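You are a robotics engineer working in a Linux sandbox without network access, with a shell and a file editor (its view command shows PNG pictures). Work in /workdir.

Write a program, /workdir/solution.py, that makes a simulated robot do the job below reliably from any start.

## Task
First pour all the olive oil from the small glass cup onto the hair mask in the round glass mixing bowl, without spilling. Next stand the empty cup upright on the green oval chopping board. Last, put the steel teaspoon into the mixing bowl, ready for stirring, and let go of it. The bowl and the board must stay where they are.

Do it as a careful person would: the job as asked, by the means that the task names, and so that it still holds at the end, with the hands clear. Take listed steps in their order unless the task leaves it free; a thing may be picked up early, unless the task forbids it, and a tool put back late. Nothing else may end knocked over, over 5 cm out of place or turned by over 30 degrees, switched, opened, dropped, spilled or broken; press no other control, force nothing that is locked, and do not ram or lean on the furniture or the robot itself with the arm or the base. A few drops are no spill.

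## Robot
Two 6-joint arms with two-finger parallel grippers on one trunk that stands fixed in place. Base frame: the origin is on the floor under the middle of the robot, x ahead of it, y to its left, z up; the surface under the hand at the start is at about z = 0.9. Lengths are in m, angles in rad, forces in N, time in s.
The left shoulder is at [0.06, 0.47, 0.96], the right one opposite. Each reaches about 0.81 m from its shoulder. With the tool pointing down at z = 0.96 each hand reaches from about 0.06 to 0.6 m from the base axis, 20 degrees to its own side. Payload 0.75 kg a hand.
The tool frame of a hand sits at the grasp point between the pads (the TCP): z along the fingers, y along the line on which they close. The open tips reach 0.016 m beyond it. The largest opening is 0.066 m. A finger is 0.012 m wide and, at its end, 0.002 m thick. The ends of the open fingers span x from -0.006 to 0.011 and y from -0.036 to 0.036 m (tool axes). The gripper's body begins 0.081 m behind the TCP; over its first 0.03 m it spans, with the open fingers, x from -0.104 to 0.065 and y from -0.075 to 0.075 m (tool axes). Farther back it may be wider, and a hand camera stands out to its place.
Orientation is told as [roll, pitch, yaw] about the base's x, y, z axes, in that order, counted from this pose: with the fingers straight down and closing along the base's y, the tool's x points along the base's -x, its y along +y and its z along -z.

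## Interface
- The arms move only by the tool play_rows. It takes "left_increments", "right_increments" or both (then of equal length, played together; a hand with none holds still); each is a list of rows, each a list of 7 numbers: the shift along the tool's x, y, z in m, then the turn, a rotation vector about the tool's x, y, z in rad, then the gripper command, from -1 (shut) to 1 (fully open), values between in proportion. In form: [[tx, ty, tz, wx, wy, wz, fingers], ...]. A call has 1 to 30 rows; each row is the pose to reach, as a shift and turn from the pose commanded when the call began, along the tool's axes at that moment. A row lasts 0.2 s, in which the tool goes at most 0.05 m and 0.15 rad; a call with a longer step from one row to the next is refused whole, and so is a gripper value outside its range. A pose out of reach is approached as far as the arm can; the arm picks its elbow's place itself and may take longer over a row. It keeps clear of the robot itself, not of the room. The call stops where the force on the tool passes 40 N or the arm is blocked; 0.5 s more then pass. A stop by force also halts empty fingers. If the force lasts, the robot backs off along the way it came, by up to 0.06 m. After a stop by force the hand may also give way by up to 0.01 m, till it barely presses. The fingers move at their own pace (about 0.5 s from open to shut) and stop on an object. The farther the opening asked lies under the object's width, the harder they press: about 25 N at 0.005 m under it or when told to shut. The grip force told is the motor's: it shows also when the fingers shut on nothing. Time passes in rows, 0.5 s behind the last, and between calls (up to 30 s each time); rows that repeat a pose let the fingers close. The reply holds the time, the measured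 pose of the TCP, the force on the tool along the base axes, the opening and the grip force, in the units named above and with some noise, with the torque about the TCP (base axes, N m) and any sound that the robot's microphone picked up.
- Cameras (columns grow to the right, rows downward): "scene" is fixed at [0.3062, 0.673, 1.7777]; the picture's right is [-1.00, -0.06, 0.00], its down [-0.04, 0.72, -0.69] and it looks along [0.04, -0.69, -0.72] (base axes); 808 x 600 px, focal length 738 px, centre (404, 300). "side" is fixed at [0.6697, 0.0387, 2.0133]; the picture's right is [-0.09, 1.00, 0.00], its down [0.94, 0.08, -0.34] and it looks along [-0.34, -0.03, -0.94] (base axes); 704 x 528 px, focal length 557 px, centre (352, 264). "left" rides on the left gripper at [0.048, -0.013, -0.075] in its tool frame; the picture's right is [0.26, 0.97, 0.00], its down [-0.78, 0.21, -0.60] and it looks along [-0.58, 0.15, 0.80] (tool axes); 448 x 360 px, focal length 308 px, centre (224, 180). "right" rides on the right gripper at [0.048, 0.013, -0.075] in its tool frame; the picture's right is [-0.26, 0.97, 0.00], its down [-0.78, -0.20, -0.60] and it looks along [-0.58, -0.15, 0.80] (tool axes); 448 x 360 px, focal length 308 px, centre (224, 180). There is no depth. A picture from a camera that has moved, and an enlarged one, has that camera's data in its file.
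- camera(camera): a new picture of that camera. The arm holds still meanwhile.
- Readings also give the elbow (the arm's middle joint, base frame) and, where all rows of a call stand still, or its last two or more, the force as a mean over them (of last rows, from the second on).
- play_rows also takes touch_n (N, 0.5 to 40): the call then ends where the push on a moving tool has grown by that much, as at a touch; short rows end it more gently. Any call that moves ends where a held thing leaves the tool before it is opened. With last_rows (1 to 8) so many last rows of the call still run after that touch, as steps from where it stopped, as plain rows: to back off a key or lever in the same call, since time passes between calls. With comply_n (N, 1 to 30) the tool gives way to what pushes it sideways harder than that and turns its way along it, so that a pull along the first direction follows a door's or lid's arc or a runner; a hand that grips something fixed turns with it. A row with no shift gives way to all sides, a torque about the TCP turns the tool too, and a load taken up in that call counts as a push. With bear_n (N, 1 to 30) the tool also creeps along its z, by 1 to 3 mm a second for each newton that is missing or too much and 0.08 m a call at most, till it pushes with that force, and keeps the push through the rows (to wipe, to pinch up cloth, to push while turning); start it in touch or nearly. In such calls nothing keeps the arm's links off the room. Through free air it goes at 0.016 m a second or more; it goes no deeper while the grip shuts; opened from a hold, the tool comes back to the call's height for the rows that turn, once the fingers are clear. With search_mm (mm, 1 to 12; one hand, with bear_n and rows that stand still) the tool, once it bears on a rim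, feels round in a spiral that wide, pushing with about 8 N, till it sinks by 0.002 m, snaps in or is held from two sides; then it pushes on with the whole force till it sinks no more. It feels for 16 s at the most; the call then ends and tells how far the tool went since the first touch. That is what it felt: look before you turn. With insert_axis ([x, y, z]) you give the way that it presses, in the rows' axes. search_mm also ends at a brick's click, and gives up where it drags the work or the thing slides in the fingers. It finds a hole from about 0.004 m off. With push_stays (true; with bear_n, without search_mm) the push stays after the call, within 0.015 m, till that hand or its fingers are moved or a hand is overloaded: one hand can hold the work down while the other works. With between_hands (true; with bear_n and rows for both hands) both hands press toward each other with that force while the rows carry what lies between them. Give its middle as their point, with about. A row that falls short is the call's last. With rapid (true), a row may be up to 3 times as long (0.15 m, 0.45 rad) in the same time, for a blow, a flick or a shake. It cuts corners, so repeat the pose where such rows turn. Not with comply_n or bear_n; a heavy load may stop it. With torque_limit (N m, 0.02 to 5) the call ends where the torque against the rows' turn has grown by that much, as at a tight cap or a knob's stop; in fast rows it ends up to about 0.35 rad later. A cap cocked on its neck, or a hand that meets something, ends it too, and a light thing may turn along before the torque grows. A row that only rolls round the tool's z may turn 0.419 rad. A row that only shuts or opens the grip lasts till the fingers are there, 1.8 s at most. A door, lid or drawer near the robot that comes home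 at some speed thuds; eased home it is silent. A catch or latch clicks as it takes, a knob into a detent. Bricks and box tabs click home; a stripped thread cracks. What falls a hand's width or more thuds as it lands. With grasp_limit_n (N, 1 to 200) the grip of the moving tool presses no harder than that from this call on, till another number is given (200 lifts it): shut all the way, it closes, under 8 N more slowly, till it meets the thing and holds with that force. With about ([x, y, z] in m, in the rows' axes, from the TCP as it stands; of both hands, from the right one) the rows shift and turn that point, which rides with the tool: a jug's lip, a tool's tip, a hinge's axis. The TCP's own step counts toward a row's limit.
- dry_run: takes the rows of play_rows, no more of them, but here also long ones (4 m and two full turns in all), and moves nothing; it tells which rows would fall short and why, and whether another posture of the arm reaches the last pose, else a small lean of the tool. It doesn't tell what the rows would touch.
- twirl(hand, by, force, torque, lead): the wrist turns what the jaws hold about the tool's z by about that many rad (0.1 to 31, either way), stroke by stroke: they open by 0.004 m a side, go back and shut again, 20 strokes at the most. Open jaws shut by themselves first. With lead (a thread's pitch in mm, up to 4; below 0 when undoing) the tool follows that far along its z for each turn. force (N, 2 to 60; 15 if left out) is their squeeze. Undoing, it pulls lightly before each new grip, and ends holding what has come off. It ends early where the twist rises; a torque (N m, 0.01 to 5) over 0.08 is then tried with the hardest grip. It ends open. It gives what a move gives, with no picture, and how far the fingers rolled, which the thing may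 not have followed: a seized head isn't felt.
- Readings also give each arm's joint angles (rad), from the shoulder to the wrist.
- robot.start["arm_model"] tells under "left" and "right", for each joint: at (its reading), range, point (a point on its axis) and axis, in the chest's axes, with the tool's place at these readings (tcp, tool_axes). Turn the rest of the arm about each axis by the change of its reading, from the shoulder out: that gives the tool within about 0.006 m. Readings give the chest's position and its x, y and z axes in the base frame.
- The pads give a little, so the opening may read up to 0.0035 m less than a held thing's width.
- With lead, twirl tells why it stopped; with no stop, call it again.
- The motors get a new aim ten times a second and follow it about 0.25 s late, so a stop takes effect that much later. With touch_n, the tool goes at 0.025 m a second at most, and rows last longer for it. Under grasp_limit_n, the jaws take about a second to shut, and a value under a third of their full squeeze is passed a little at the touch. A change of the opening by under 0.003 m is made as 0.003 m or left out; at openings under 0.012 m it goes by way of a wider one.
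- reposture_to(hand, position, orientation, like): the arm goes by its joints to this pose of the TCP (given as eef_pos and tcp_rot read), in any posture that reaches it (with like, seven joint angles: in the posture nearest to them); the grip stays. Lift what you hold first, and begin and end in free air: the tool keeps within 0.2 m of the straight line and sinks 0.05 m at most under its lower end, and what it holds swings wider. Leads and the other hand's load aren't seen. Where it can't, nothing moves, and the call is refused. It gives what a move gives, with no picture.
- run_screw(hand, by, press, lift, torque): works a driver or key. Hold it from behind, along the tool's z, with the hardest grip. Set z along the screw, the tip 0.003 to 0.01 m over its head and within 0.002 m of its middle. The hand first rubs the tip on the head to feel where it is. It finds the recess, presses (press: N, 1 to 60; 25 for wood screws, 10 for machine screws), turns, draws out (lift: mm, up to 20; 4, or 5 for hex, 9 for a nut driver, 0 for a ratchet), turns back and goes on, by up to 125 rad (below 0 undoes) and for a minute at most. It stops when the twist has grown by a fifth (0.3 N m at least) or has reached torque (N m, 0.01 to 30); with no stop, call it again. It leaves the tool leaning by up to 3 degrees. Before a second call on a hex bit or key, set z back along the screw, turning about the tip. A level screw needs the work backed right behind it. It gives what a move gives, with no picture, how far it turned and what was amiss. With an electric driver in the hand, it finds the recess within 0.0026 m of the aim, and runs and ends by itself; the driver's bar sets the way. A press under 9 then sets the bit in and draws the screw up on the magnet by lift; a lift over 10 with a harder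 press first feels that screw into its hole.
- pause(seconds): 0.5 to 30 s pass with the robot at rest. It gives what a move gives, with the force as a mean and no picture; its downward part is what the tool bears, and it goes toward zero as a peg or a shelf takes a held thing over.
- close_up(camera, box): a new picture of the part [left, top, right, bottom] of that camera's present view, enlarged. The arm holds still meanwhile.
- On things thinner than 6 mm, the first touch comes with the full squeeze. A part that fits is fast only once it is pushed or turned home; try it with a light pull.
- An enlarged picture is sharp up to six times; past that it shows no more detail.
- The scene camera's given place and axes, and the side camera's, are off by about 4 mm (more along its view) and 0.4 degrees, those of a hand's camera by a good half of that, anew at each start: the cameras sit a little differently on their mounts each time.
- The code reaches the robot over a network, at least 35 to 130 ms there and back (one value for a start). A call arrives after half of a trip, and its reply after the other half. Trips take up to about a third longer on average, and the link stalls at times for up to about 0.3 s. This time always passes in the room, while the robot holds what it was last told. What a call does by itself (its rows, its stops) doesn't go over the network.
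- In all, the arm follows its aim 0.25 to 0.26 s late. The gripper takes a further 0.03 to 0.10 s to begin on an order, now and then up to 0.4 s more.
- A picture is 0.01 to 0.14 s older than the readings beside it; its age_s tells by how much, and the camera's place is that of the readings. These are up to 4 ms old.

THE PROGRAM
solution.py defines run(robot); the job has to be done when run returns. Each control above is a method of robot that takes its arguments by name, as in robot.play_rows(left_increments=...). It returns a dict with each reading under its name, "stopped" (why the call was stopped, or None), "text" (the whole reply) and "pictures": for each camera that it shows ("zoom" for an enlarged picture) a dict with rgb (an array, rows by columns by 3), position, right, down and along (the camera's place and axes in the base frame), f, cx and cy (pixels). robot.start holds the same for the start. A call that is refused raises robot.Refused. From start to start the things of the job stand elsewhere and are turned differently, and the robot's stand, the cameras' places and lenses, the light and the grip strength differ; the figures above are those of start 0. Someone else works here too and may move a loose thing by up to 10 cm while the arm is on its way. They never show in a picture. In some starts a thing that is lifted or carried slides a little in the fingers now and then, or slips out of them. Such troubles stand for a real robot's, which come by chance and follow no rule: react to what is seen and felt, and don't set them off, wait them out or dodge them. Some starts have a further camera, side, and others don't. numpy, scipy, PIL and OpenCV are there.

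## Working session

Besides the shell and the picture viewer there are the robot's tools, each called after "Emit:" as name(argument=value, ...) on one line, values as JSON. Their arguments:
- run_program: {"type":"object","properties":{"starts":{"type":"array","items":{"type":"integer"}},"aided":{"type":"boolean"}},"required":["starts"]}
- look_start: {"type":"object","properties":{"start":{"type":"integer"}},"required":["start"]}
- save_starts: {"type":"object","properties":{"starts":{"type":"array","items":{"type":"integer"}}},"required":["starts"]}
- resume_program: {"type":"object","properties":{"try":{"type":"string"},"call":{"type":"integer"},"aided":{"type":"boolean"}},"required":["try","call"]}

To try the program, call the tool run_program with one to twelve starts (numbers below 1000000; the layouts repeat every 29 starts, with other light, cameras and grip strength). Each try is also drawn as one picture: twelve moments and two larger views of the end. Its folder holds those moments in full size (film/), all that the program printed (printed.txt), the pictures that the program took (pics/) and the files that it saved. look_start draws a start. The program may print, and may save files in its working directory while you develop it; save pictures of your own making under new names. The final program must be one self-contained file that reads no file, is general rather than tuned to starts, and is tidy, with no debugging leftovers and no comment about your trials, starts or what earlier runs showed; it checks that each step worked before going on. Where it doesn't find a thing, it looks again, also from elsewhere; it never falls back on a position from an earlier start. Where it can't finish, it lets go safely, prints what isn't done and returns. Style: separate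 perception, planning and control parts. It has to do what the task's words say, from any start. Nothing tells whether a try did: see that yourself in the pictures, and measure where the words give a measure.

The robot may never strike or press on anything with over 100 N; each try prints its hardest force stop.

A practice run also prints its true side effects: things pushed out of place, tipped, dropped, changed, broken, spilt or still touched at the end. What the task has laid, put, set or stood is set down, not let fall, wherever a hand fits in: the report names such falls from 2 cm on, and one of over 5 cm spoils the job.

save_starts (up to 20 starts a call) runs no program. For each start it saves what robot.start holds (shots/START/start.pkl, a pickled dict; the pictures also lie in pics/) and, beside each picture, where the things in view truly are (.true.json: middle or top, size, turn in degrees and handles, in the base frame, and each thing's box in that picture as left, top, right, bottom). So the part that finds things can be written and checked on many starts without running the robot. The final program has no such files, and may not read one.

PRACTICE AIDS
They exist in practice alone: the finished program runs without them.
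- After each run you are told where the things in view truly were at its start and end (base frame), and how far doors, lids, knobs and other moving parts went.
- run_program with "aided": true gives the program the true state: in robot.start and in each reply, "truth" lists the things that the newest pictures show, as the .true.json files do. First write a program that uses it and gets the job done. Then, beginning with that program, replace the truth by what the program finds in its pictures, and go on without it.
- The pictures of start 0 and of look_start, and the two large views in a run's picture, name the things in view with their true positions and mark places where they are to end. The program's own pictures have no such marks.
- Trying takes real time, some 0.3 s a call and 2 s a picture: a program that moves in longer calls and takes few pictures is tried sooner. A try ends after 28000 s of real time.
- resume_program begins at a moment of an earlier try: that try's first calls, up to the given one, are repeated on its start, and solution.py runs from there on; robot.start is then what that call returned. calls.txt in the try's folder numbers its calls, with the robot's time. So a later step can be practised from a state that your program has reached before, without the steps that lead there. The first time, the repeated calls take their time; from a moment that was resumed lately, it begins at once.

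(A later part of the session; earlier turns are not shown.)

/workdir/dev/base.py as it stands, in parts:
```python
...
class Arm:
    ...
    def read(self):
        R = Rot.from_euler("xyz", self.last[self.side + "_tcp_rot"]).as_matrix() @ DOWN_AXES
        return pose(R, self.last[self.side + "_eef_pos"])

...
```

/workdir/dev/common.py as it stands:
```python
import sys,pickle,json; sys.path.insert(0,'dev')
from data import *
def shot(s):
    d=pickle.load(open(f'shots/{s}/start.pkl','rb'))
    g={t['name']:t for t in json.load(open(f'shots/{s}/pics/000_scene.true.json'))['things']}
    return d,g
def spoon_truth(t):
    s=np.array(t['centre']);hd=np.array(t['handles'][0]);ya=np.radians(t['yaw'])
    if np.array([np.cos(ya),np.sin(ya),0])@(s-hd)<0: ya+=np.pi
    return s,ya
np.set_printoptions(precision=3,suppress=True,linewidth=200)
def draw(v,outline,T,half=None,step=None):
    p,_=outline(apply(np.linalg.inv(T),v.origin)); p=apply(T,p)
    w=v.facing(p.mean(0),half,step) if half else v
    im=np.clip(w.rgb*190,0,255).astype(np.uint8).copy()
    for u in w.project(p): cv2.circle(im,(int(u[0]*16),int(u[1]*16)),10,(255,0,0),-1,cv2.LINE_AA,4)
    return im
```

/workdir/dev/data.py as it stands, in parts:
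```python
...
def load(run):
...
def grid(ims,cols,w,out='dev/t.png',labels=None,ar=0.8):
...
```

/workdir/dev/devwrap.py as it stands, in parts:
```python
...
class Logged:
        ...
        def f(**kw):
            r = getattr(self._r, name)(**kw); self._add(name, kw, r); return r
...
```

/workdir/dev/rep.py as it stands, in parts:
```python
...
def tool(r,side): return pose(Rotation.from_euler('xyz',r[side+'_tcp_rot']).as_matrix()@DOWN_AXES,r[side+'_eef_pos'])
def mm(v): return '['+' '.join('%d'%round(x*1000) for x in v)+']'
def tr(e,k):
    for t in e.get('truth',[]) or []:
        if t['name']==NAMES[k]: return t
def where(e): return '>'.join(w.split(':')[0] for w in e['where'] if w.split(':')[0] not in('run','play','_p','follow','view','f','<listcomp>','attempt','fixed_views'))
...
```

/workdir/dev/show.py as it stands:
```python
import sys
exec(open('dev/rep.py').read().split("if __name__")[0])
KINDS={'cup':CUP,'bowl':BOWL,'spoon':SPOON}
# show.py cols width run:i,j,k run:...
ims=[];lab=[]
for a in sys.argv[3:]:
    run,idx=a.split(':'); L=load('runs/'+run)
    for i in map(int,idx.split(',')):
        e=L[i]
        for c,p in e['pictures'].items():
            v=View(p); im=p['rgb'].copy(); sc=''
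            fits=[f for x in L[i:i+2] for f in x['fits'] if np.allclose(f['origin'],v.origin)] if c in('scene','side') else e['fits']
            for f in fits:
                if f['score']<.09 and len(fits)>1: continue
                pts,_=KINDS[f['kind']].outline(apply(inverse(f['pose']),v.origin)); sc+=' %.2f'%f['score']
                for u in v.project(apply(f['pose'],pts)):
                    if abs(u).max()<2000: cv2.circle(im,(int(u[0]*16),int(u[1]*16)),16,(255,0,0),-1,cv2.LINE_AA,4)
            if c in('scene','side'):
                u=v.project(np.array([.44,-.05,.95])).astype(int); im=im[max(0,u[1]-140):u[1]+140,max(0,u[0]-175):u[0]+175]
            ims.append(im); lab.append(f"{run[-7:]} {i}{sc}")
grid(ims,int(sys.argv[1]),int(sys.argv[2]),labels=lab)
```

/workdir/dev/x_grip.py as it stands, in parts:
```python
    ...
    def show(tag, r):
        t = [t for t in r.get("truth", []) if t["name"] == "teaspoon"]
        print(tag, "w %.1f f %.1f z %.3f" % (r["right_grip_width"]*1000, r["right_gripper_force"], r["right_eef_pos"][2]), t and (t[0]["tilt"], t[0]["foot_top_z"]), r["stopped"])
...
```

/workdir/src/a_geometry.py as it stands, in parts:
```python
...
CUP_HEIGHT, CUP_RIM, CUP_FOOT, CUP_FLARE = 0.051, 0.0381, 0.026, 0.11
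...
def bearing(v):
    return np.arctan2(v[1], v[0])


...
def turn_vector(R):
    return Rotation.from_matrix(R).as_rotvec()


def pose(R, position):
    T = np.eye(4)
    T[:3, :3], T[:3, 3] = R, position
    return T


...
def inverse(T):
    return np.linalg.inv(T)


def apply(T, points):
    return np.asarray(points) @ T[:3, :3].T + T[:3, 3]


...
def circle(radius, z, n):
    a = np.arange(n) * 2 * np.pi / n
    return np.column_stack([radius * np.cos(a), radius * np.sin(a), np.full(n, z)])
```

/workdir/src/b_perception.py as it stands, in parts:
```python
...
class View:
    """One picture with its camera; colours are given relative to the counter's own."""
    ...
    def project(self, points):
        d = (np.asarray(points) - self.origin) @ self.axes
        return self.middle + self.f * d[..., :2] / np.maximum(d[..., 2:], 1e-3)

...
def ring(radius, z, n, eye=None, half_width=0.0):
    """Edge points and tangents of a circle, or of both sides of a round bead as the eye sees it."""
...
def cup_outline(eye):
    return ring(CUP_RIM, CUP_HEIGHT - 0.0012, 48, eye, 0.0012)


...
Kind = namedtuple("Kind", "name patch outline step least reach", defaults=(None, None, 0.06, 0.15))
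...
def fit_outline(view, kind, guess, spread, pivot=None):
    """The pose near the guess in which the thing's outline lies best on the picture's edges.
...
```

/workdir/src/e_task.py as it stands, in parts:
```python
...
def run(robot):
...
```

View /workdir/runs/028_start117/film.png

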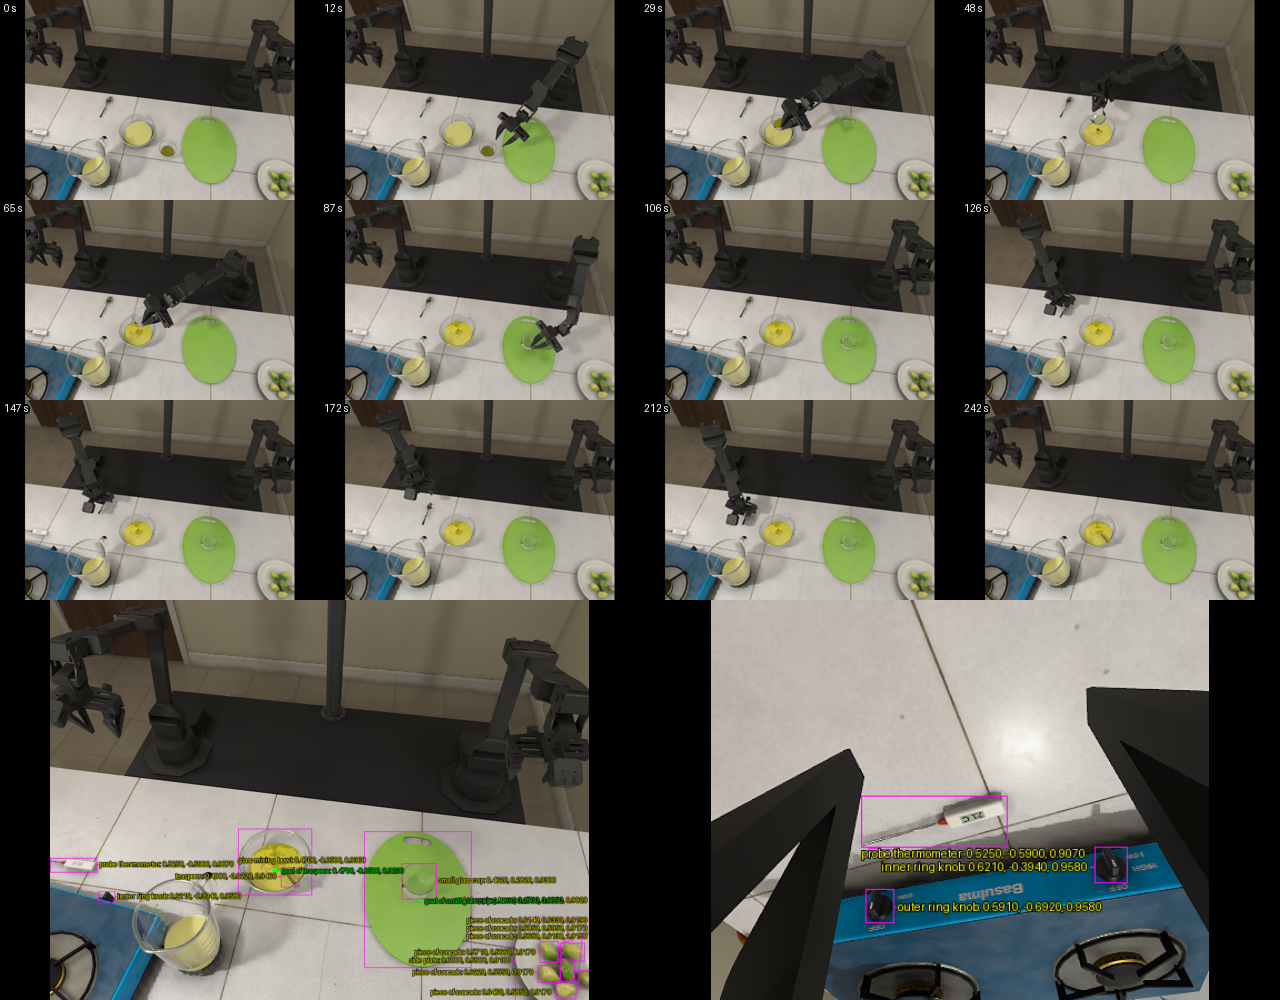

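```bash
cd /workdir; for r in 113 112; do python3 dev/rep.py 028_start$r 36 72 | grep -v 'survey\|tip_cup\|spoon' | cut -c1-150; done
```

```text
40 our_oil>bring_cup_over_board>carry  t67 [502 314 1004] lag[-2 0 11] w2.3 Fz-2 | [483 284 978] tilt 31 z[928 1029]
41 our_oil>bring_cup_over_board>reach  t68 [499 316 992] lag[-2 -3 11] w2.3 Fz-1 | [480 286 965] tilt 31 z[915 1015]
42 pour_oil>check_hold left {cup 0.22 0.34 [474 290 990] d[1 -1 -6] r[10  5  0]} oil 0.01
43 and_cup>bring_cup_over_board>reach  t70 [498 312 1000] lag[-2 -1 6] w2.0 Fz-1 | [480 276 973] tilt 41 z[917 1028]
44 stand_cup>touch_down  t71 [496 311 994] lag[0 0 -3] w2.0 Fz5 | [479 275 965] tilt 42 z[910 1021]
45 stand_cup>touch_down  t72 [497 311 990] lag[-1 0 -3] w2.0 Fz5 | [479 275 962] tilt 42 z[906 1018]
46 stand_cup>touch_down  t73 [497 311 986] lag[-1 0 -2] w2.0 Fz4 | [479 275 958] tilt 42 z[902 1013]
47 stand_cup>touch_down  t74 [498 311 983] lag[-1 0 -2] w2.0 Fz5 | [479 275 954] tilt 42 z[898 1010]
48 stand_cup>touch_down  t75 [497 311 979] lag[-1 0 -3] w2.0 Fz5 | [478 275 951] tilt 42 z[895 1007]
49 stand_cup>touch_down  t76 [496 311 976] lag[0 0 -3] w2.0 Fz5 | [478 275 947] tilt 42 z[892 1003]
50 stand_cup>touch_down  t77 [496 311 971] lag[0 0 -2] w2.0 Fz4 | [477 275 942] tilt 42 z[887 998]
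51 stand_cup>touch_down  t78 [496 311 969] lag[0 0 -2] w2.0 Fz6 | [478 275 940] tilt 42 z[884 995]
52 stand_cup>touch_down  t79 [498 311 968] lag[-2 0 -5] w2.0 Fz7 | [479 275 940] tilt 42 z[884 995]
53 stand_cup>touch_down  t80 [498 311 968] lag[-2 0 -8] w2.0 Fz8 | [479 275 940] tilt 42 z[884 995]
54 stand_cup>touch_down  t81 [499 311 967] lag[-3 0 -11] w2.1 Fz11 | [480 275 940] tilt 43 z[884 995]
55 stand_cup>touch_down  t82 [499 311 967] lag[-3 0 -6] w2.1 Fz6 | [480 275 940] tilt 42 z[884 995]
56 stand_cup>touch_down  t82 [498 312 967] lag[-2 -1 -1] w2.1 Fz1 | [479 275 940] tilt 42 z[884 995]
57 stand_cup>release>set_fingers  t85 [498 312 967] lag[-2 -1 -1] w36.1 Fz1 | [490 266 934] tilt 11 z[901 968]
58 stand_cup>rise>reach  t87 [497 311 1011] lag[-1 -1 14] w36.0 Fz-9 | [488 271 930] tilt 0 z[905 956]
59 stand_cup>rise>reach  t88 [497 311 1027] lag[0 0 14] w36.0 Fz-8 | [488 271 930] tilt 0 z[905 956]
60 stand_cup>sight>look_at>travel  t91 [407 316 1039] lag[0 -2 12] w66.0 Fz-8 | [488 271 930] tilt 0 z[905 956]
61 stand_cup>sight>look_at left {cup 0.11 0.49 [411 245 947] d[7 31 -4] r[1 1 1]} {cup 0.12 0.48 [407 250 952] d[3 1 1] r[ 0  2 -3]} {cup 0.13 0.48 [4
62 stand_cup>travel  t99 [303 471 1154] lag[-3 -1 6] w66.0 Fz-8 | [488 271 930] tilt 0 z[905 956]
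37 our_oil>bring_cup_over_board>carry  t67 [548 312 1009] lag[0 1 17] w6.6 Fz-8 | [522 284 995] tilt 18 z[958 1032]
38 our_oil>bring_cup_over_board>reach  t68 [548 312 1002] lag[-2 -1 12] w6.6 Fz-1 | [523 284 987] tilt 18 z[951 1024]
39 pour_oil>check_hold left {cup 0.20 0.65 [522 285 996] d[-2 0 -5] r[4 0 0]} oil 0.00
40 and_cup>bring_cup_over_board>reach  t69 [548 309 1010] lag[-1 1 3] w6.6 Fz2 | [522 280 997] tilt 22 z[958 1035]
41 and_cup>bring_cup_over_board>reach  t70 [548 311 1005] lag[0 1 -2] w6.6 Fz3 | [523 282 993] tilt 22 z[955 1031]
42 stand_cup>touch_down  t72 [548 310 990] lag[0 1 -3] w6.6 Fz6 | [523 281 978] tilt 22 z[940 1016]
43 stand_cup>touch_down  t73 [548 311 986] lag[0 1 -3] w6.6 Fz5 | [523 282 974] tilt 22 z[936 1013]
44 stand_cup>touch_down  t74 [548 311 982] lag[0 1 -2] w6.6 Fz5 | [523 282 971] tilt 23 z[932 1009]
45 stand_cup>touch_down  t75 [548 311 979] lag[0 1 -3] w6.6 Fz5 | [523 282 968] tilt 23 z[929 1006]
46 stand_cup>touch_down  t76 [548 311 976] lag[0 1 -3] w6.6 Fz5 | [522 282 964] tilt 23 z[926 1003]
47 stand_cup>touch_down  t77 [549 311 973] lag[-1 1 -4] w6.6 Fz4 | [523 282 961] tilt 23 z[923 1000]
48 stand_cup>touch_down  t78 [548 311 969] lag[0 1 -3] w6.6 Fz5 | [523 282 958] tilt 23 z[919 996]
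49 stand_cup>touch_down  t79 [549 311 965] lag[-1 1 -3] w6.6 Fz4 | [523 282 954] tilt 23 z[916 992]
50 stand_cup>touch_down  t80 [548 311 962] lag[0 1 -3] w6.6 Fz5 | [523 282 951] tilt 23 z[912 989]
51 stand_cup>touch_down  t81 [549 311 959] lag[-1 1 -4] w6.6 Fz5 | [523 282 948] tilt 23 z[909 986]
52 stand_cup>touch_down  t82 [548 311 955] lag[0 1 -3] w6.6 Fz5 | [523 282 944] tilt 23 z[905 982]
53 stand_cup>touch_down  t82 [548 311 951] lag[0 0 -3] w6.6 Fz5 | [523 282 940] tilt 23 z[902 979]
54 stand_cup>touch_down  t84 [548 311 949] lag[-1 1 -4] w6.6 Fz5 | [523 282 938] tilt 23 z[899 976]
55 stand_cup>touch_down  t84 [549 311 948] lag[-1 0 -7] w6.6 Fz8 | [524 281 938] tilt 23 z[899 976]
56 stand_cup>touch_down  t86 [550 311 948] lag[-2 0 -10] w6.6 Fz10 | [525 281 938] tilt 24 z[899 977]
57 stand_cup>touch_down  t86 [551 311 948] lag[-3 0 -13] w6.6 Fz11 | [526 281 938] tilt 24 z[898 977]
58 stand_cup>touch_down  t87 [551 312 947] lag[-3 0 -8] w6.5 Fz6 | [526 281 938] tilt 25 z[898 978]
59 stand_cup>touch_down  t88 [551 312 947] lag[-3 0 -3] w6.5 Fz3 | [526 281 938] tilt 25 z[897 978]
60 stand_cup>release>set_fingers  t90 [549 313 943] lag[-1 -2 1] w35.5 Fz1 | [529 281 937] tilt 22 z[897 978]
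61 stand_cup>rise>reach  t92 [548 313 986] lag[0 -2 19] w35.5 Fz-8 | [533 273 930] tilt 0 z[905 956]
62 stand_cup>rise>reach  t93 [549 313 1003] lag[0 -2 19] w35.5 Fz-9 | [533 273 930] tilt 0 z[905 956]
63 stand_cup>sight>look_at>travel  t96 [457 311 1045] lag[0 -1 6] w65.5 Fz-8 | [533 273 930] tilt 0 z[905 956]
64 stand_cup>sight>look_at left {cup 0.13 0.53 [469 230 947] d[14 18 -4] r[ 1 -1 -3]} {cup 0.14 0.51 [466 233 951] d[11 -14 0] r[1 0 0]} {cup 0.13 0.5
65 stand_cup>travel  t104 [304 470 1154] lag[-4 1 6] w65.5 Fz-6 | [533 273 930] tilt 0 z[905 956]
```

```bash
cd /workdir; for r in 113 112 119; do python3 dev/rep.py 028_start$r 12 44 | grep  'grasp\|check_hold\|recheck\|over_bowl>carry\|rise>' | cut -c1-150; done; python3 - <<'E'
exec(open('dev/rep.py').read().split("if __name__")[0])
import subprocess
a=[]
for r in (113,112,119):
    L=pickle.load(open(f'runs/028_start{r}/log.pkl','rb'))
    a.append(f'028_start{r}:'+','.join(str(i) for i,e in enumerate(L) if where(e).endswith('check_hold') and e['fits'][0]['kind']=='cup'))
subprocess.run(['python3','dev/show.py','3','448']+a)
E
```

```text
14 pour_oil>take_cup>recheck left {cup 0.24 0.78 [515 117 947] d[5 -2 -1] r[-1  2  0]}
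16 pour_oil>take_cup>recheck left {cup 0.26 0.48 [524 111 946] d[9 -6 -1] r[-1 -1  0]}
18 our_oil>take_cup>grasp>set_fingers  t21 [548 134 939] lag[1 -3 1] w7.6 Fz3 | [520 115 926] tilt 1 z[899 952]
19 pour_oil>take_cup>rise>reach  t23 [548 134 952] lag[1 -3 29] w7.5 Fz-9 | [520 115 939] tilt 1 z[913 965]
20 pour_oil>take_cup>rise>reach  t24 [549 132 982] lag[0 -1 26] w6.4 Fz-7 | [523 110 969] tilt 5 z[939 999]
21 pour_oil>take_cup>check_hold left {cup 0.23 0.28 [524 107 986] d[0 -1 -2] r[-1  0  1]}
22 pour_oil>bring_cup_over_bowl>carry  t28 [520 8 1067] lag[-1 -2 6] w3.6 Fz-4 | [498 -23 1044] tilt 21 z[1001 1086]
24 pour_oil>tip_cup>check_hold left {cup 0.15 0.16 [494 -17 1070] d[1 -2 2] r[6 3 1]}
35 pour_oil>tip_cup>rise>reach  t53 [440 -53 1093] lag[-4 3 26] w3.1 Fz-6 | [464 -54 1068] tilt 116 z[1008 1129]
36 pour_oil>tip_cup>rise>reach  t54 [437 -52 1109] lag[-3 5 33] w3.1 Fz-8 | [462 -54 1084] tilt 116 z[1024 1145]
42 pour_oil>check_hold left {cup 0.22 0.34 [474 290 990] d[1 -1 -6] r[10  5  0]} oil 0.01
13 pour_oil>take_cup>recheck left {cup 0.26 0.50 [523 101 948] d[4 -4 -2] r[ 1 -2  0]}
15 our_oil>take_cup>grasp>set_fingers  t20 [550 123 944] lag[1 -2 3] w8.2 Fz2 | [522 105 925] tilt 0 z[900 951]
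16 pour_oil>take_cup>rise>reach  t22 [551 123 957] lag[0 -2 31] w8.2 Fz-10 | [523 106 938] tilt 2 z[911 965]
17 pour_oil>take_cup>rise>reach  t23 [551 122 984] lag[-1 -1 30] w8.2 Fz-9 | [524 104 965] tilt 0 z[939 990]
18 pour_oil>take_cup>check_hold left {cup 0.20 0.72 [526 96 980] d[1 -3 -8] r[14  6  0]}
19 pour_oil>bring_cup_over_bowl>carry  t28 [496 -34 1082] lag[0 -2 8] w8.2 Fz-5 | [469 -52 1062] tilt 13 z[1027 1097]
21 pour_oil>tip_cup>check_hold left {cup 0.18 0.73 [469 -58 1081] d[0 -1 0] r[1 1 0]}
32 pour_oil>tip_cup>rise>reach  t52 [410 -98 1100] lag[-2 3 25] w7.8 Fz-5 | [434 -80 1078] tilt 111 z[1019 1138]
33 pour_oil>tip_cup>rise>reach  t53 [409 -99 1104] lag[-2 7 37] w7.8 Fz-8 | [433 -81 1082] tilt 111 z[1022 1141]
39 pour_oil>check_hold left {cup 0.20 0.65 [522 285 996] d[-2 0 -5] r[4 0 0]} oil 0.00
13 pour_oil>take_cup>recheck left {cup 0.18 0.68 [481 98 948] d[-1 -2 1] r[-1 -1  0]}
16 pour_oil>take_cup>recheck left {cup 0.21 0.74 [485 94 946] d[4 -4 -2] r[0 0 0]}
19 pour_oil>take_cup>recheck left {cup 0.24 0.51 [487 92 947] d[3 -2 1] r[ 0 -1  0]}
21 our_oil>take_cup>grasp>set_fingers  t30 [515 113 946] lag[1 -2 3] w6.1 Fz4 | [488 94 928] tilt 4 z[900 957]
22 pour_oil>take_cup>rise>reach  t32 [515 114 960] lag[1 -3 29] w6.1 Fz-10 | [486 94 943] tilt 5 z[914 972]
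23 pour_oil>take_cup>rise>reach  t34 [516 112 986] lag[0 -1 28] w6.1 Fz-11 | [488 92 969] tilt 4 z[940 997]
24 pour_oil>take_cup>check_hold left {cup 0.22 0.51 [491 86 990] d[2 -4 1] r[1 2 1]}
25 pour_oil>bring_cup_over_bowl>carry  t38 [518 -2 1069] lag[0 -2 8] w6.1 Fz-11 | [488 -22 1051] tilt 3 z[1023 1079]
27 pour_oil>tip_cup>check_hold left {cup 0.23 0.51 [493 -29 1072] d[2 -2 0] r[1 0 0]}
38 pour_oil>tip_cup>rise>reach  t63 [437 -67 1107] lag[-3 4 26] w5.9 Fz-7 | [461 -42 1082] tilt 112 z[1021 1142]
39 pour_oil>tip_cup>rise>reach  t64 [437 -68 1112] lag[-3 8 36] w5.9 Fz-9 | [461 -43 1087] tilt 111 z[1026 1147]
```

View /workdir/dev/t.png

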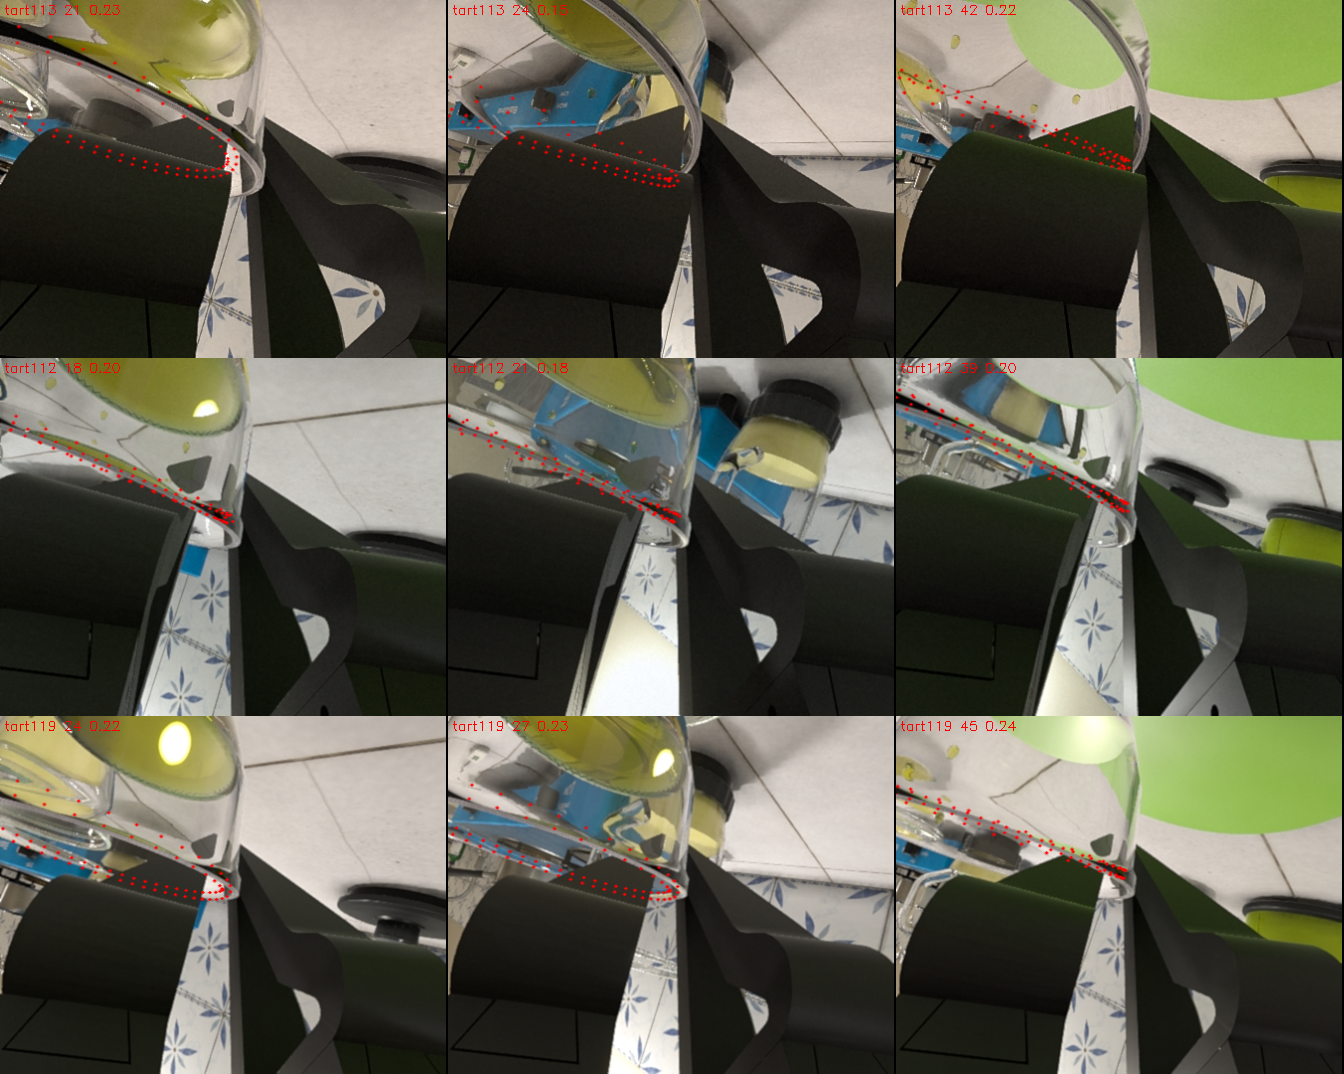

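```bash
cd /workdir; cat > dev/mk_held.py <<'E'
import sys,glob
exec(open('dev/rep.py').read().split("if __name__")[0])
S=[]
for d in sorted(glob.glob('runs/01[2-9]*')+glob.glob('runs/02*')):
    try: L=load(d)
    except Exception as ex: continue
    if 'where' not in L[-1]: continue
    seq=None
    for i,e in enumerate(L):
        w=where(e)
        if w.endswith('take_cup>grasp>set_fingers'): seq=dict(run=d[5:],w0=e['left_grip_width'],shots=[],i=i); S.append(seq)
        if w.endswith('check_hold') and e['fits'] and e['fits'][0]['kind']=='cup' and seq:
            m=[x for x in L[:i+1] if 'left_tcp_rot' in x][-1]; T=tool(m,'left'); t=tr(m,'cup') or tr(e,'cup')
            if not seq['shots']: seq['hold']=inverse(T)@e['fits'][0]['guess']
            seq['shots'].append(dict(i=i,pic=e['pictures']['left'],tool=T,width=m['left_grip_width'],tilt=t and t['tilt'],centre=t and t['centre'],old=e['fits'][-1]['pose']))
S=[s for s in S if s['shots']]
pickle.dump(S,open('dev/held.pkl','wb'))
for s in S: print(s['run'],'pitch %.0f'%np.degrees(np.arccos(-s['hold'][2,2])),'w %.1f'%(s['w0']*1e3),' '.join('%.1f'%(x['width']*1e3) for x in s['shots']),'| tilt true/fit',' '.join(f"{x['tilt']}/{np.degrees(np.arccos(min(1,x['old'][2,2]))):.0f}" for x in s['shots']))
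E
python3 dev/mk_held.py
```

```text
021_start54 pitch 44 w 5.1 4.8 4.8 4.5 | tilt true/fit 3/8 4/5 5/2
021_start61 pitch 44 w 4.6 4.5 4.5 4.5 | tilt true/fit 0/4 2/2 2/3
021_start62 pitch 44 w 6.8 5.7 5.7 5.3 | tilt true/fit 4/5 2/3 3/1
021_start65 pitch 44 w 6.9 6.7 6.6 6.4 | tilt true/fit 6/9 3/4 7/1
021_start71 pitch 38 w 3.8 3.8 3.8 3.8 | tilt true/fit 1/4 2/4 6/1
021_start72 pitch 44 w 5.7 5.3 5.3 4.9 | tilt true/fit 1/5 6/4 2/3
022_start102 pitch 44 w 6.6 6.0 | tilt true/fit 6/14
022_start103 pitch 44 w 6.7 6.7 6.4 6.4 | tilt true/fit 1/3 1/2 2/1
022_start104 pitch 33 w 5.3 5.3 5.2 5.0 | tilt true/fit 2/2 4/10 8/1
022_start105 pitch 44 w 6.1 5.3 5.3 5.1 | tilt true/fit 5/14 9/2 9/3
022_start106 pitch 44 w 4.9 4.9 4.9 4.0 | tilt true/fit 6/6 1/7 4/2
022_start107 pitch 44 w 6.7 6.3 6.3 5.9 | tilt true/fit 0/1 1/2 2/4
022_start108 pitch 33 w 5.5 5.3 5.3 4.8 | tilt true/fit 2/7 4/2 4/5
024_start101 pitch 44 w 6.9 6.7 6.7 5.9 | tilt true/fit 4/8 3/1 3/4
024_start102 pitch 44 w 6.3 6.3 6.3 6.0 | tilt true/fit 2/12 10/17 8/2
024_start103 pitch 44 w 6.4 6.4 6.4 6.1 | tilt true/fit 2/6 3/5 3/2
024_start106 pitch 44 w 5.7 5.7 5.6 4.0 | tilt true/fit 4/8 4/1 3/11
028_start110 pitch 33 w 5.3 5.3 5.3 5.0 | tilt true/fit 3/9 5/5 9/2
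028_start111 pitch 38 w 6.5 6.1 6.1 5.0 | tilt true/fit 2/5 5/2 4/11
028_start112 pitch 44 w 8.2 8.2 8.2 6.6 | tilt true/fit 0/12 13/2 18/4
028_start113 pitch 44 w 7.6 6.4 3.6 2.3 | tilt true/fit 5/4 21/5 31/12
028_start114 pitch 44 w 6.5 6.5 6.5 6.1 | tilt true/fit 1/2 6/7 1/1
028_start115 pitch 44 w 7.5 7.5 7.2 6.6 | tilt true/fit 1/1 3/3 1/2
028_start116 pitch 44 w 6.7 6.5 6.5 6.1 | tilt true/fit 1/4 5/5 1/4
028_start117 pitch 44 w 6.5 6.5 6.5 6.0 | tilt true/fit 3/3 1/3 4/1
028_start118 pitch 38 w 6.5 6.4 6.4 6.2 | tilt true/fit 2/3 2/3 3/1
028_start119 pitch 44 w 6.1 6.1 6.1 5.9 | tilt true/fit 4/1 3/2 4/13[ WARN:0@17.313] global loadsave.cpp:275 findDecoder imread_('runs/027_start106/pics/000_scene.png'): can't open/read file: check file path/integrity
```

```bash
cd /workdir; cat > dev/t_hv.py <<'E'
import sys
exec(open('dev/rep.py').read().split("if __name__")[0])
S={s['run']:s for s in pickle.load(open('dev/held.pkl','rb'))}
ims=[];lab=[]
for a in sys.argv[1:]:
    r,k=a.split(':'); s=S[r]; x=s['shots'][int(k)]; v=View(x['pic']); C=x['tool']@s['hold']
    im=cv2.resize(x['pic']['rgb'],None,fx=1.6,fy=1.6,interpolation=cv2.INTER_CUBIC)[:400]
    for pts,col in ((cup_outline(apply(inverse(C),v.origin))[0],(255,0,0)),(circle(CUP_FOOT,0,48),(0,0,255)),(circle(.031,.02,48),(255,0,255))):
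        for u in (v.project(apply(C,pts))+.5)*1.6-.5:
            if abs(u).max()<2000: cv2.circle(im,(int(u[0]*16),int(u[1]*16)),24,col,-1,cv2.LINE_AA,4)
    ims.append(im); lab.append(a); print(a,mm(apply(inverse(C),v.origin)))
grid(ims,2,716,labels=lab)
E
python3 dev/t_hv.py 028_start112:0 028_start117:2 028_start110:0 028_start113:1 024_start102:0 021_start61:2
```

```text
028_start112:0 [-86 25 68]
028_start117:2 [-87 25 68]
028_start110:0 [-80 26 86]
028_start113:1 [-86 24 67]
024_start102:0 [-87 25 69]
021_start61:2 [-87 25 69]
```

View /workdir/dev/t.png

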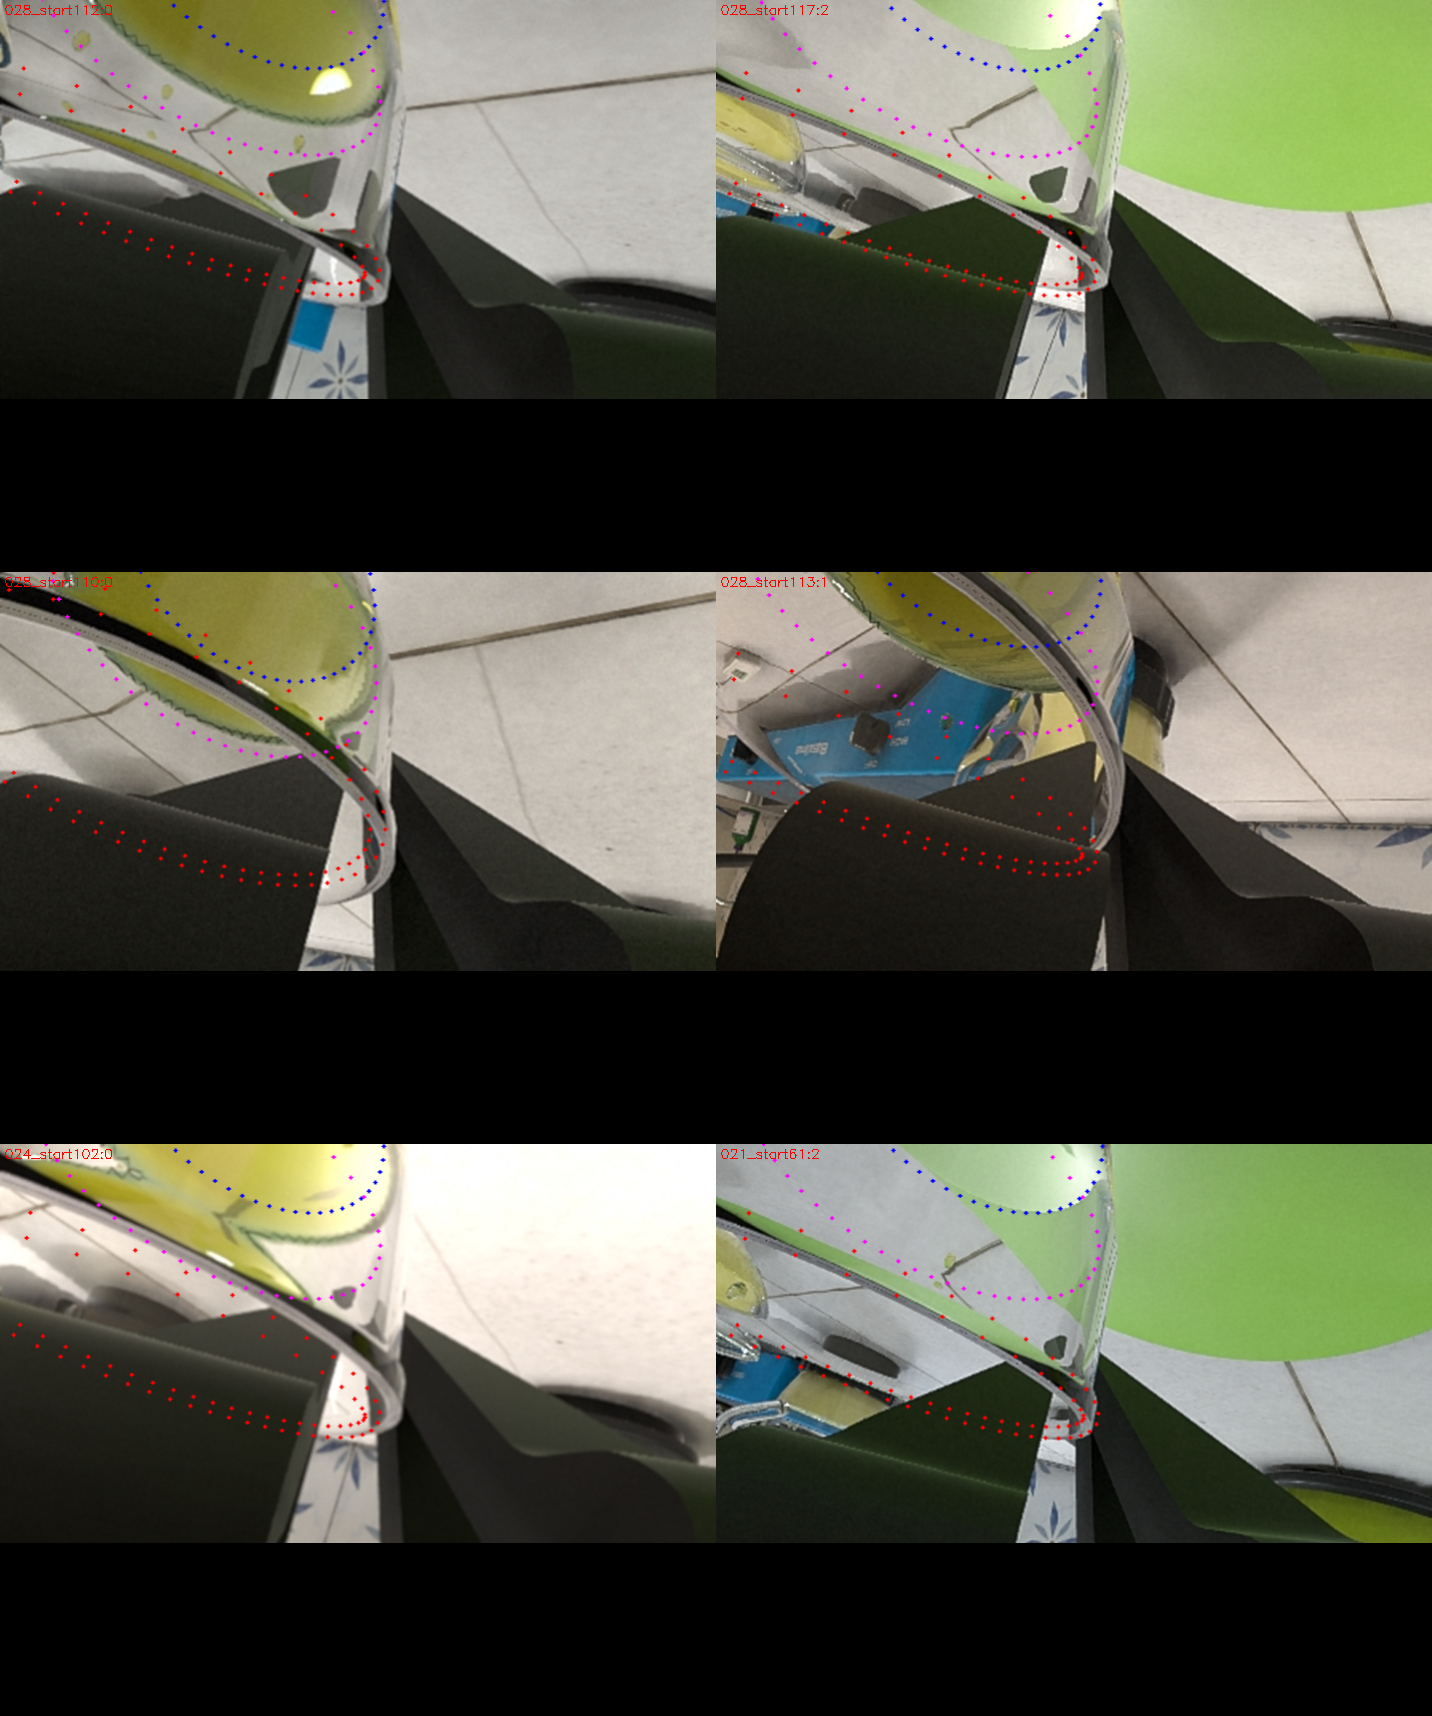

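```bash
cd /workdir; cat > dev/t_hf.py <<'E'
import sys
from multiprocessing import Pool
exec(open('dev/rep.py').read().split("if __name__")[0])
S=pickle.load(open('dev/held.pkl','rb'))
def mk(hw,lo,hi,R,step):
    def outline(eye):
        p,t=ring(R,CUP_HEIGHT-hw,144,eye,hw)
        a=(np.arctan2(p[:,1],p[:,0])-bearing(eye)+np.pi)%(2*np.pi)-np.pi
        k=(a>lo)&(a<hi); return p[k],t[k]
    return Kind('cup',None,outline,step)
def run(a):
    s,kind,spread=a; out=[]
    for x in s['shots']:
        v=View(x['pic']); f=fit_outline(v,kind,x['tool']@s['hold'],spread,x['tool'])
        D=inverse(x['tool'])@f.pose@inverse(s['hold'])
        out.append(dict(f=tuple(f),r=np.degrees(turn_vector(D[:3,:3])),t=D[:3,3]*1e3,tilt=np.degrees(np.arccos(min(1,f.pose[2,2]))),true=x['tilt']))
    return out
def ev(P,kind,spread,verbose=False):
    R=P.map(run2,[(i,kind,spread) for i in range(len(S))])
    err=np.array([o['tilt']-o['true'] for r in R for o in r]); sc=np.array([o['f'][1] for r in R for o in r])
    dr=np.array([r[1]['r']-r[0]['r'] for r in R if len(r)>1])
    print(kind,spread,'tilt err rms %.1f max %.0f'%(np.sqrt((err**2).mean()),abs(err).max()),'score min %.2f med %.2f'%(sc.min(),np.median(sc)),'dr med',np.median(abs(dr),0).round(1),'p90',np.percentile(abs(dr),90,axis=0).round(1))
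    if verbose:
        for s,r in zip(S,R): print(s['run'],' | '.join(f"{o['true']}/{o['tilt']:.0f} r{o['r'].round().astype(int)} t{o['t'].round().astype(int)} {o['f'][1]:.2f} {o['f'][2]:.1f}" for o in r))
    return R
def run2(a): return run((S[a[0]],mk(*a[1]),a[2]))
if __name__=='__main__':
    P=Pool(2)
    exec(sys.argv[1])
E
time python3 dev/t_hf.py '
sp=(.004,.001,.003,.03,.25,.02)
for k in [(.0007,-2.0,.4,.0381,.0005),(.0007,-1.6,.4,.0381,.0005),(.0012,-1.6,.4,.0381,.0005),(.0007,-1.6,.4,.0381,.0003),(.0007,-1.6,.4,.039,.0004),(.0007,-1.6,.4,.037,.0004)]: ev(P,k,sp)
'
```

```text
(0.0007, -2.0, 0.4, 0.0381, 0.0005) (0.004, 0.001, 0.003, 0.03, 0.25, 0.02) tilt err rms 4.1 max 10 score min 0.20 med 0.26 dr med [1.3 1.2 0.6] p90 [2.5 4.7 1.6]
(0.0007, -1.6, 0.4, 0.0381, 0.0005) (0.004, 0.001, 0.003, 0.03, 0.25, 0.02) tilt err rms 4.9 max 16 score min 0.21 med 0.27 dr med [1.3 2.4 0.6] p90 [2.8 7.  2. ]
(0.0012, -1.6, 0.4, 0.0381, 0.0005) (0.004, 0.001, 0.003, 0.03, 0.25, 0.02) tilt err rms 5.2 max 11 score min 0.20 med 0.27 dr med [1.3 2.  0.6] p90 [2.7 5.9 1.7]
(0.0007, -1.6, 0.4, 0.0381, 0.0003) (0.004, 0.001, 0.003, 0.03, 0.25, 0.02) tilt err rms 4.6 max 14 score min 0.14 med 0.22 dr med [1.5 2.1 0.7] p90 [3.2 9.3 1.8]
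(0.0007, -1.6, 0.4, 0.039, 0.0004) (0.004, 0.001, 0.003, 0.03, 0.25, 0.02) tilt err rms 4.3 max 10 score min 0.19 med 0.25 dr med [0.9 2.1 0.6] p90 [3.8 5.3 1.5]
(0.0007, -1.6, 0.4, 0.037, 0.0004) (0.004, 0.001, 0.003, 0.03, 0.25, 0.02) tilt err rms 5.1 max 14 score min 0.18 med 0.24 dr med [1.2 2.2 0.8] p90 [ 3.3 14.7  2. ]
real	0m57.074s
user	1m40.492s
sys	0m4.133s
```

```bash
cd /workdir; time python3 dev/t_hf.py '
sp=(.004,.001,.003,.02,.25,.02)
for k in [(.0007,-2.3,.4,.0385,.0005),(.0007,-2.0,.4,.039,.0005),(.0007,-2.0,.4,.0385,.0004)]: ev(P,k,sp)
R=ev(P,(.0007,-2.0,.4,.0385,.0005),sp,True)
ims=[];lab=[]
for s,r in zip(S,R):
  for k,(x,o) in enumerate(zip(s["shots"],r)):
    if s["run"] in ("028_start113","028_start112","022_start105","024_start102"):
        v=View(x["pic"]); C=o["f"][0]; im=x["pic"]["rgb"].copy()
        for u in v.project(apply(C,mk(.0007,-2.0,.4,.0385,.0005).outline(apply(inverse(C),v.origin))[0])):
            if abs(u).max()<2000: cv2.circle(im,(int(u[0]*16),int(u[1]*16)),16,(255,0,0),-1,cv2.LINE_AA,4)
        ims.append(im[:240,:300]); lab.append(s["run"][-3:]+" %d"%k)
grid(ims,3,450,labels=lab)
' | cut -c1-170
```

```text
(0.0007, -2.3, 0.4, 0.0385, 0.0005) (0.004, 0.001, 0.003, 0.02, 0.25, 0.02) tilt err rms 4.8 max 16 score min 0.19 med 0.25 dr med [0.7 1.2 0.4] p90 [1.4 5.9 0.9]
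(0.0007, -2.0, 0.4, 0.039, 0.0005) (0.004, 0.001, 0.003, 0.02, 0.25, 0.02) tilt err rms 3.8 max 9 score min 0.19 med 0.26 dr med [0.6 1.7 0.4] p90 [1.1 5.4 1.2]
(0.0007, -2.0, 0.4, 0.0385, 0.0004) (0.004, 0.001, 0.003, 0.02, 0.25, 0.02) tilt err rms 3.9 max 12 score min 0.18 med 0.24 dr med [0.7 2.  0.5] p90 [1.5 4.8 1.3]
(0.0007, -2.0, 0.4, 0.0385, 0.0005) (0.004, 0.001, 0.003, 0.02, 0.25, 0.02) tilt err rms 4.2 max 11 score min 0.19 med 0.26 dr med [0.8 1.2 0.5] p90 [1.8 6.  1.3]
021_start54 3/12 r[ 1 -9  0] t[-4 -1  3] 0.26 0.8 | 4/4 r[ 0 -7 -1] t[-3  0  5] 0.30 0.8 | 5/7 r[  0 -12  -1] t[ 0 -2  0] 0.28 0.8
021_start61 0/4 r[-1 -2  0] t[-1 -3  0] 0.32 0.7 | 2/4 r[ 1 -2  0] t[-1 -4  0] 0.27 0.8 | 2/4 r[ 0 -3 -1] t[ 0 -2 -2] 0.26 0.8
021_start62 4/6 r[ 0 -4  0] t[-1 -2  3] 0.25 0.8 | 2/3 r[-2 -2  1] t[ 0 -2  0] 0.27 0.8 | 3/5 r[-1 -6  0] t[-4 -1  4] 0.28 0.8
021_start65 6/9 r[ 0 -6  0] t[-2  0 -1] 0.25 1.0 | 3/1 r[-1 -5 -1] t[-3  1 -1] 0.25 0.9 | 7/2 r[ 0 -9 -3] t[-5  2  1] 0.28 0.8
021_start71 1/7 r[ 0 -6  0] t[-4 -2  5] 0.29 0.8 | 2/5 r[ 0 -6 -1] t[-6 -2  7] 0.32 0.8 | 6/2 r[ 0 -5  0] t[ 0 -3  1] 0.32 0.8
021_start72 1/4 r[0 2 0] t[-4 -1  3] 0.29 0.7 | 6/2 r[ 0  1 -1] t[-1 -1 -1] 0.28 0.8 | 2/2 r[0 1 0] t[ 0 -2  0] 0.27 0.8
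022_start102 6/15 r[  0 -13   0] t[-2 -1  3] 0.27 0.9
022_start103 1/3 r[ 1 -3 -1] t[ 2  1 -6] 0.24 0.8 | 1/1 r[ 1 -2 -1] t[ 2  1 -6] 0.25 0.8 | 2/5 r[ 1 -5 -2] t[ 1  0 -4] 0.26 0.8
022_start104 2/10 r[ 2 11  1] t[4 1 3] 0.23 0.7 | 4/3 r[ 2  7 -1] t[2 1 3] 0.24 0.8 | 8/16 r[ 1 10  0] t[5 1 1] 0.23 0.8
022_start105 5/14 r[  0 -12   0] t[-6 -1  7] 0.25 0.8 | 9/2 r[ -1 -12   0] t[-5 -1  4] 0.29 0.7 | 9/1 r[ -1 -11   0] t[-1 -3  0] 0.32 0.8
022_start106 6/12 r[-1 -9  1] t[ 0 -1  6] 0.28 0.7 | 1/9 r[  0 -10  -1] t[-1 -1  9] 0.32 0.8 | 4/6 r[  0 -15   0] t[-1 -2  8] 0.32 0.7
022_start107 0/3 r[ 1 -1  0] t[ 0 -1 -2] 0.25 0.8 | 1/5 r[ 1 -3  1] t[-3  0  3] 0.23 0.9 | 2/7 r[ 0 -4  0] t[-4  1  5] 0.24 0.9
022_start108 2/7 r[ 0 -4  0] t[-4  0 -3] 0.25 0.8 | 4/3 r[-1 -4  0] t[-5  1 -2] 0.26 0.8 | 4/4 r[-1 -7  0] t[-3 -1 -3] 0.30 0.8
024_start101 4/9 r[ 2 -3  0] t[0 3 1] 0.24 0.9 | 3/1 r[ 0 -3 -1] t[ 2  3 -2] 0.24 0.9 | 3/5 r[0 3 0] t[ 6 -1  1] 0.28 0.7
024_start102 2/8 r[ 1 -5  0] t[0 0 1] 0.22 0.9 | 10/9 r[-1  2  1] t[ 4  1 -2] 0.25 0.8 | 8/4 r[-1 -3  0] t[ 3  1 -1] 0.26 0.8
024_start103 2/2 r[-1 -2  0] t[-1  2  0] 0.23 0.8 | 3/1 r[ 0 -5  0] t[ 1  0 -4] 0.26 0.8 | 3/4 r[ 0 -4 -1] t[0 1 0] 0.30 0.8
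024_start106 4/6 r[ 1 -3 -1] t[0 2 0] 0.28 0.8 | 4/2 r[ 0 -2  0] t[-1  1  1] 0.31 0.7 | 3/10 r[  0 -14   0] t[-1 -2  3] 0.29 0.8
028_start110 3/9 r[-1 -6  0] t[-5  0 -1] 0.25 0.8 | 5/7 r[  0 -11   0] t[-7  0 -1] 0.21 0.8 | 9/3 r[-1 -5  0] t[-4  0 -2] 0.28 0.8
028_start111 2/7 r[ 1 -2 -1] t[-3  2  0] 0.25 0.8 | 5/1 r[ 1  0 -2] t[-3  3  0] 0.30 0.7 | 4/11 r[  1 -10  -1] t[-1  0  0] 0.27 0.8
028_start112 0/4 r[ 0 -1  0] t[-3 -1  0] 0.28 0.9 | 13/17 r[-1  0 -1] t[-2 -1 -1] 0.24 1.0 | 18/22 r[-1 -6  1] t[-1  0 -1] 0.19 0.9
028_start113 5/5 r[-1  4  0] t[ 6  1 -2] 0.20 0.7 | 21/10 r[ 0 -9  0] t[11  0  4] 0.22 0.4 | 31/27 r[  0 -22   0] t[7 1 2] 0.22 0.4
028_start114 1/1 r[ 1  2 -1] t[-2 -1  0] 0.29 0.8 | 6/6 r[1 3 0] t[-4  1  2] 0.26 0.8 | 1/1 r[ 0  2 -1] t[-5  0  7] 0.31 0.8
028_start115 1/2 r[ 1 -1 -1] t[-3  3  1] 0.23 0.9 | 3/2 r[-1  2  0] t[ 2  2 -6] 0.24 0.9 | 1/2 r[ 0 -1  0] t[0 2 0] 0.28 0.8
028_start116 1/1 r[-1  2  0] t[ 1  3 -3] 0.28 0.7 | 5/5 r[1 2 0] t[ 2  2 -4] 0.26 0.8 | 1/2 r[1 2 0] t[ 2  1 -3] 0.28 0.8
028_start117 3/5 r[0 2 0] t[-2  1  4] 0.23 0.9 | 1/2 r[-1  4  1] t[-1  1  2] 0.25 0.9 | 4/2 r[-1  1  0] t[-1  2  3] 0.25 0.8
028_start118 2/4 r[ 1 -1 -1] t[-6  1  0] 0.27 0.8 | 2/2 r[2 0 0] t[-6  2  0] 0.25 0.9 | 3/6 r[0 6 0] t[ 0  1 -4] 0.26 0.8
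028_start119 4/10 r[ 0 12 -1] t[ 2 -1  4] 0.25 0.9 | 3/2 r[0 5 0] t[-1  0  0] 0.24 0.7 | 4/10 r[ 0 13 -1] t[ 2 -1  5] 0.28 0.9
real	0m42.531s
user	1m15.556s
sys	0m2.309s
```

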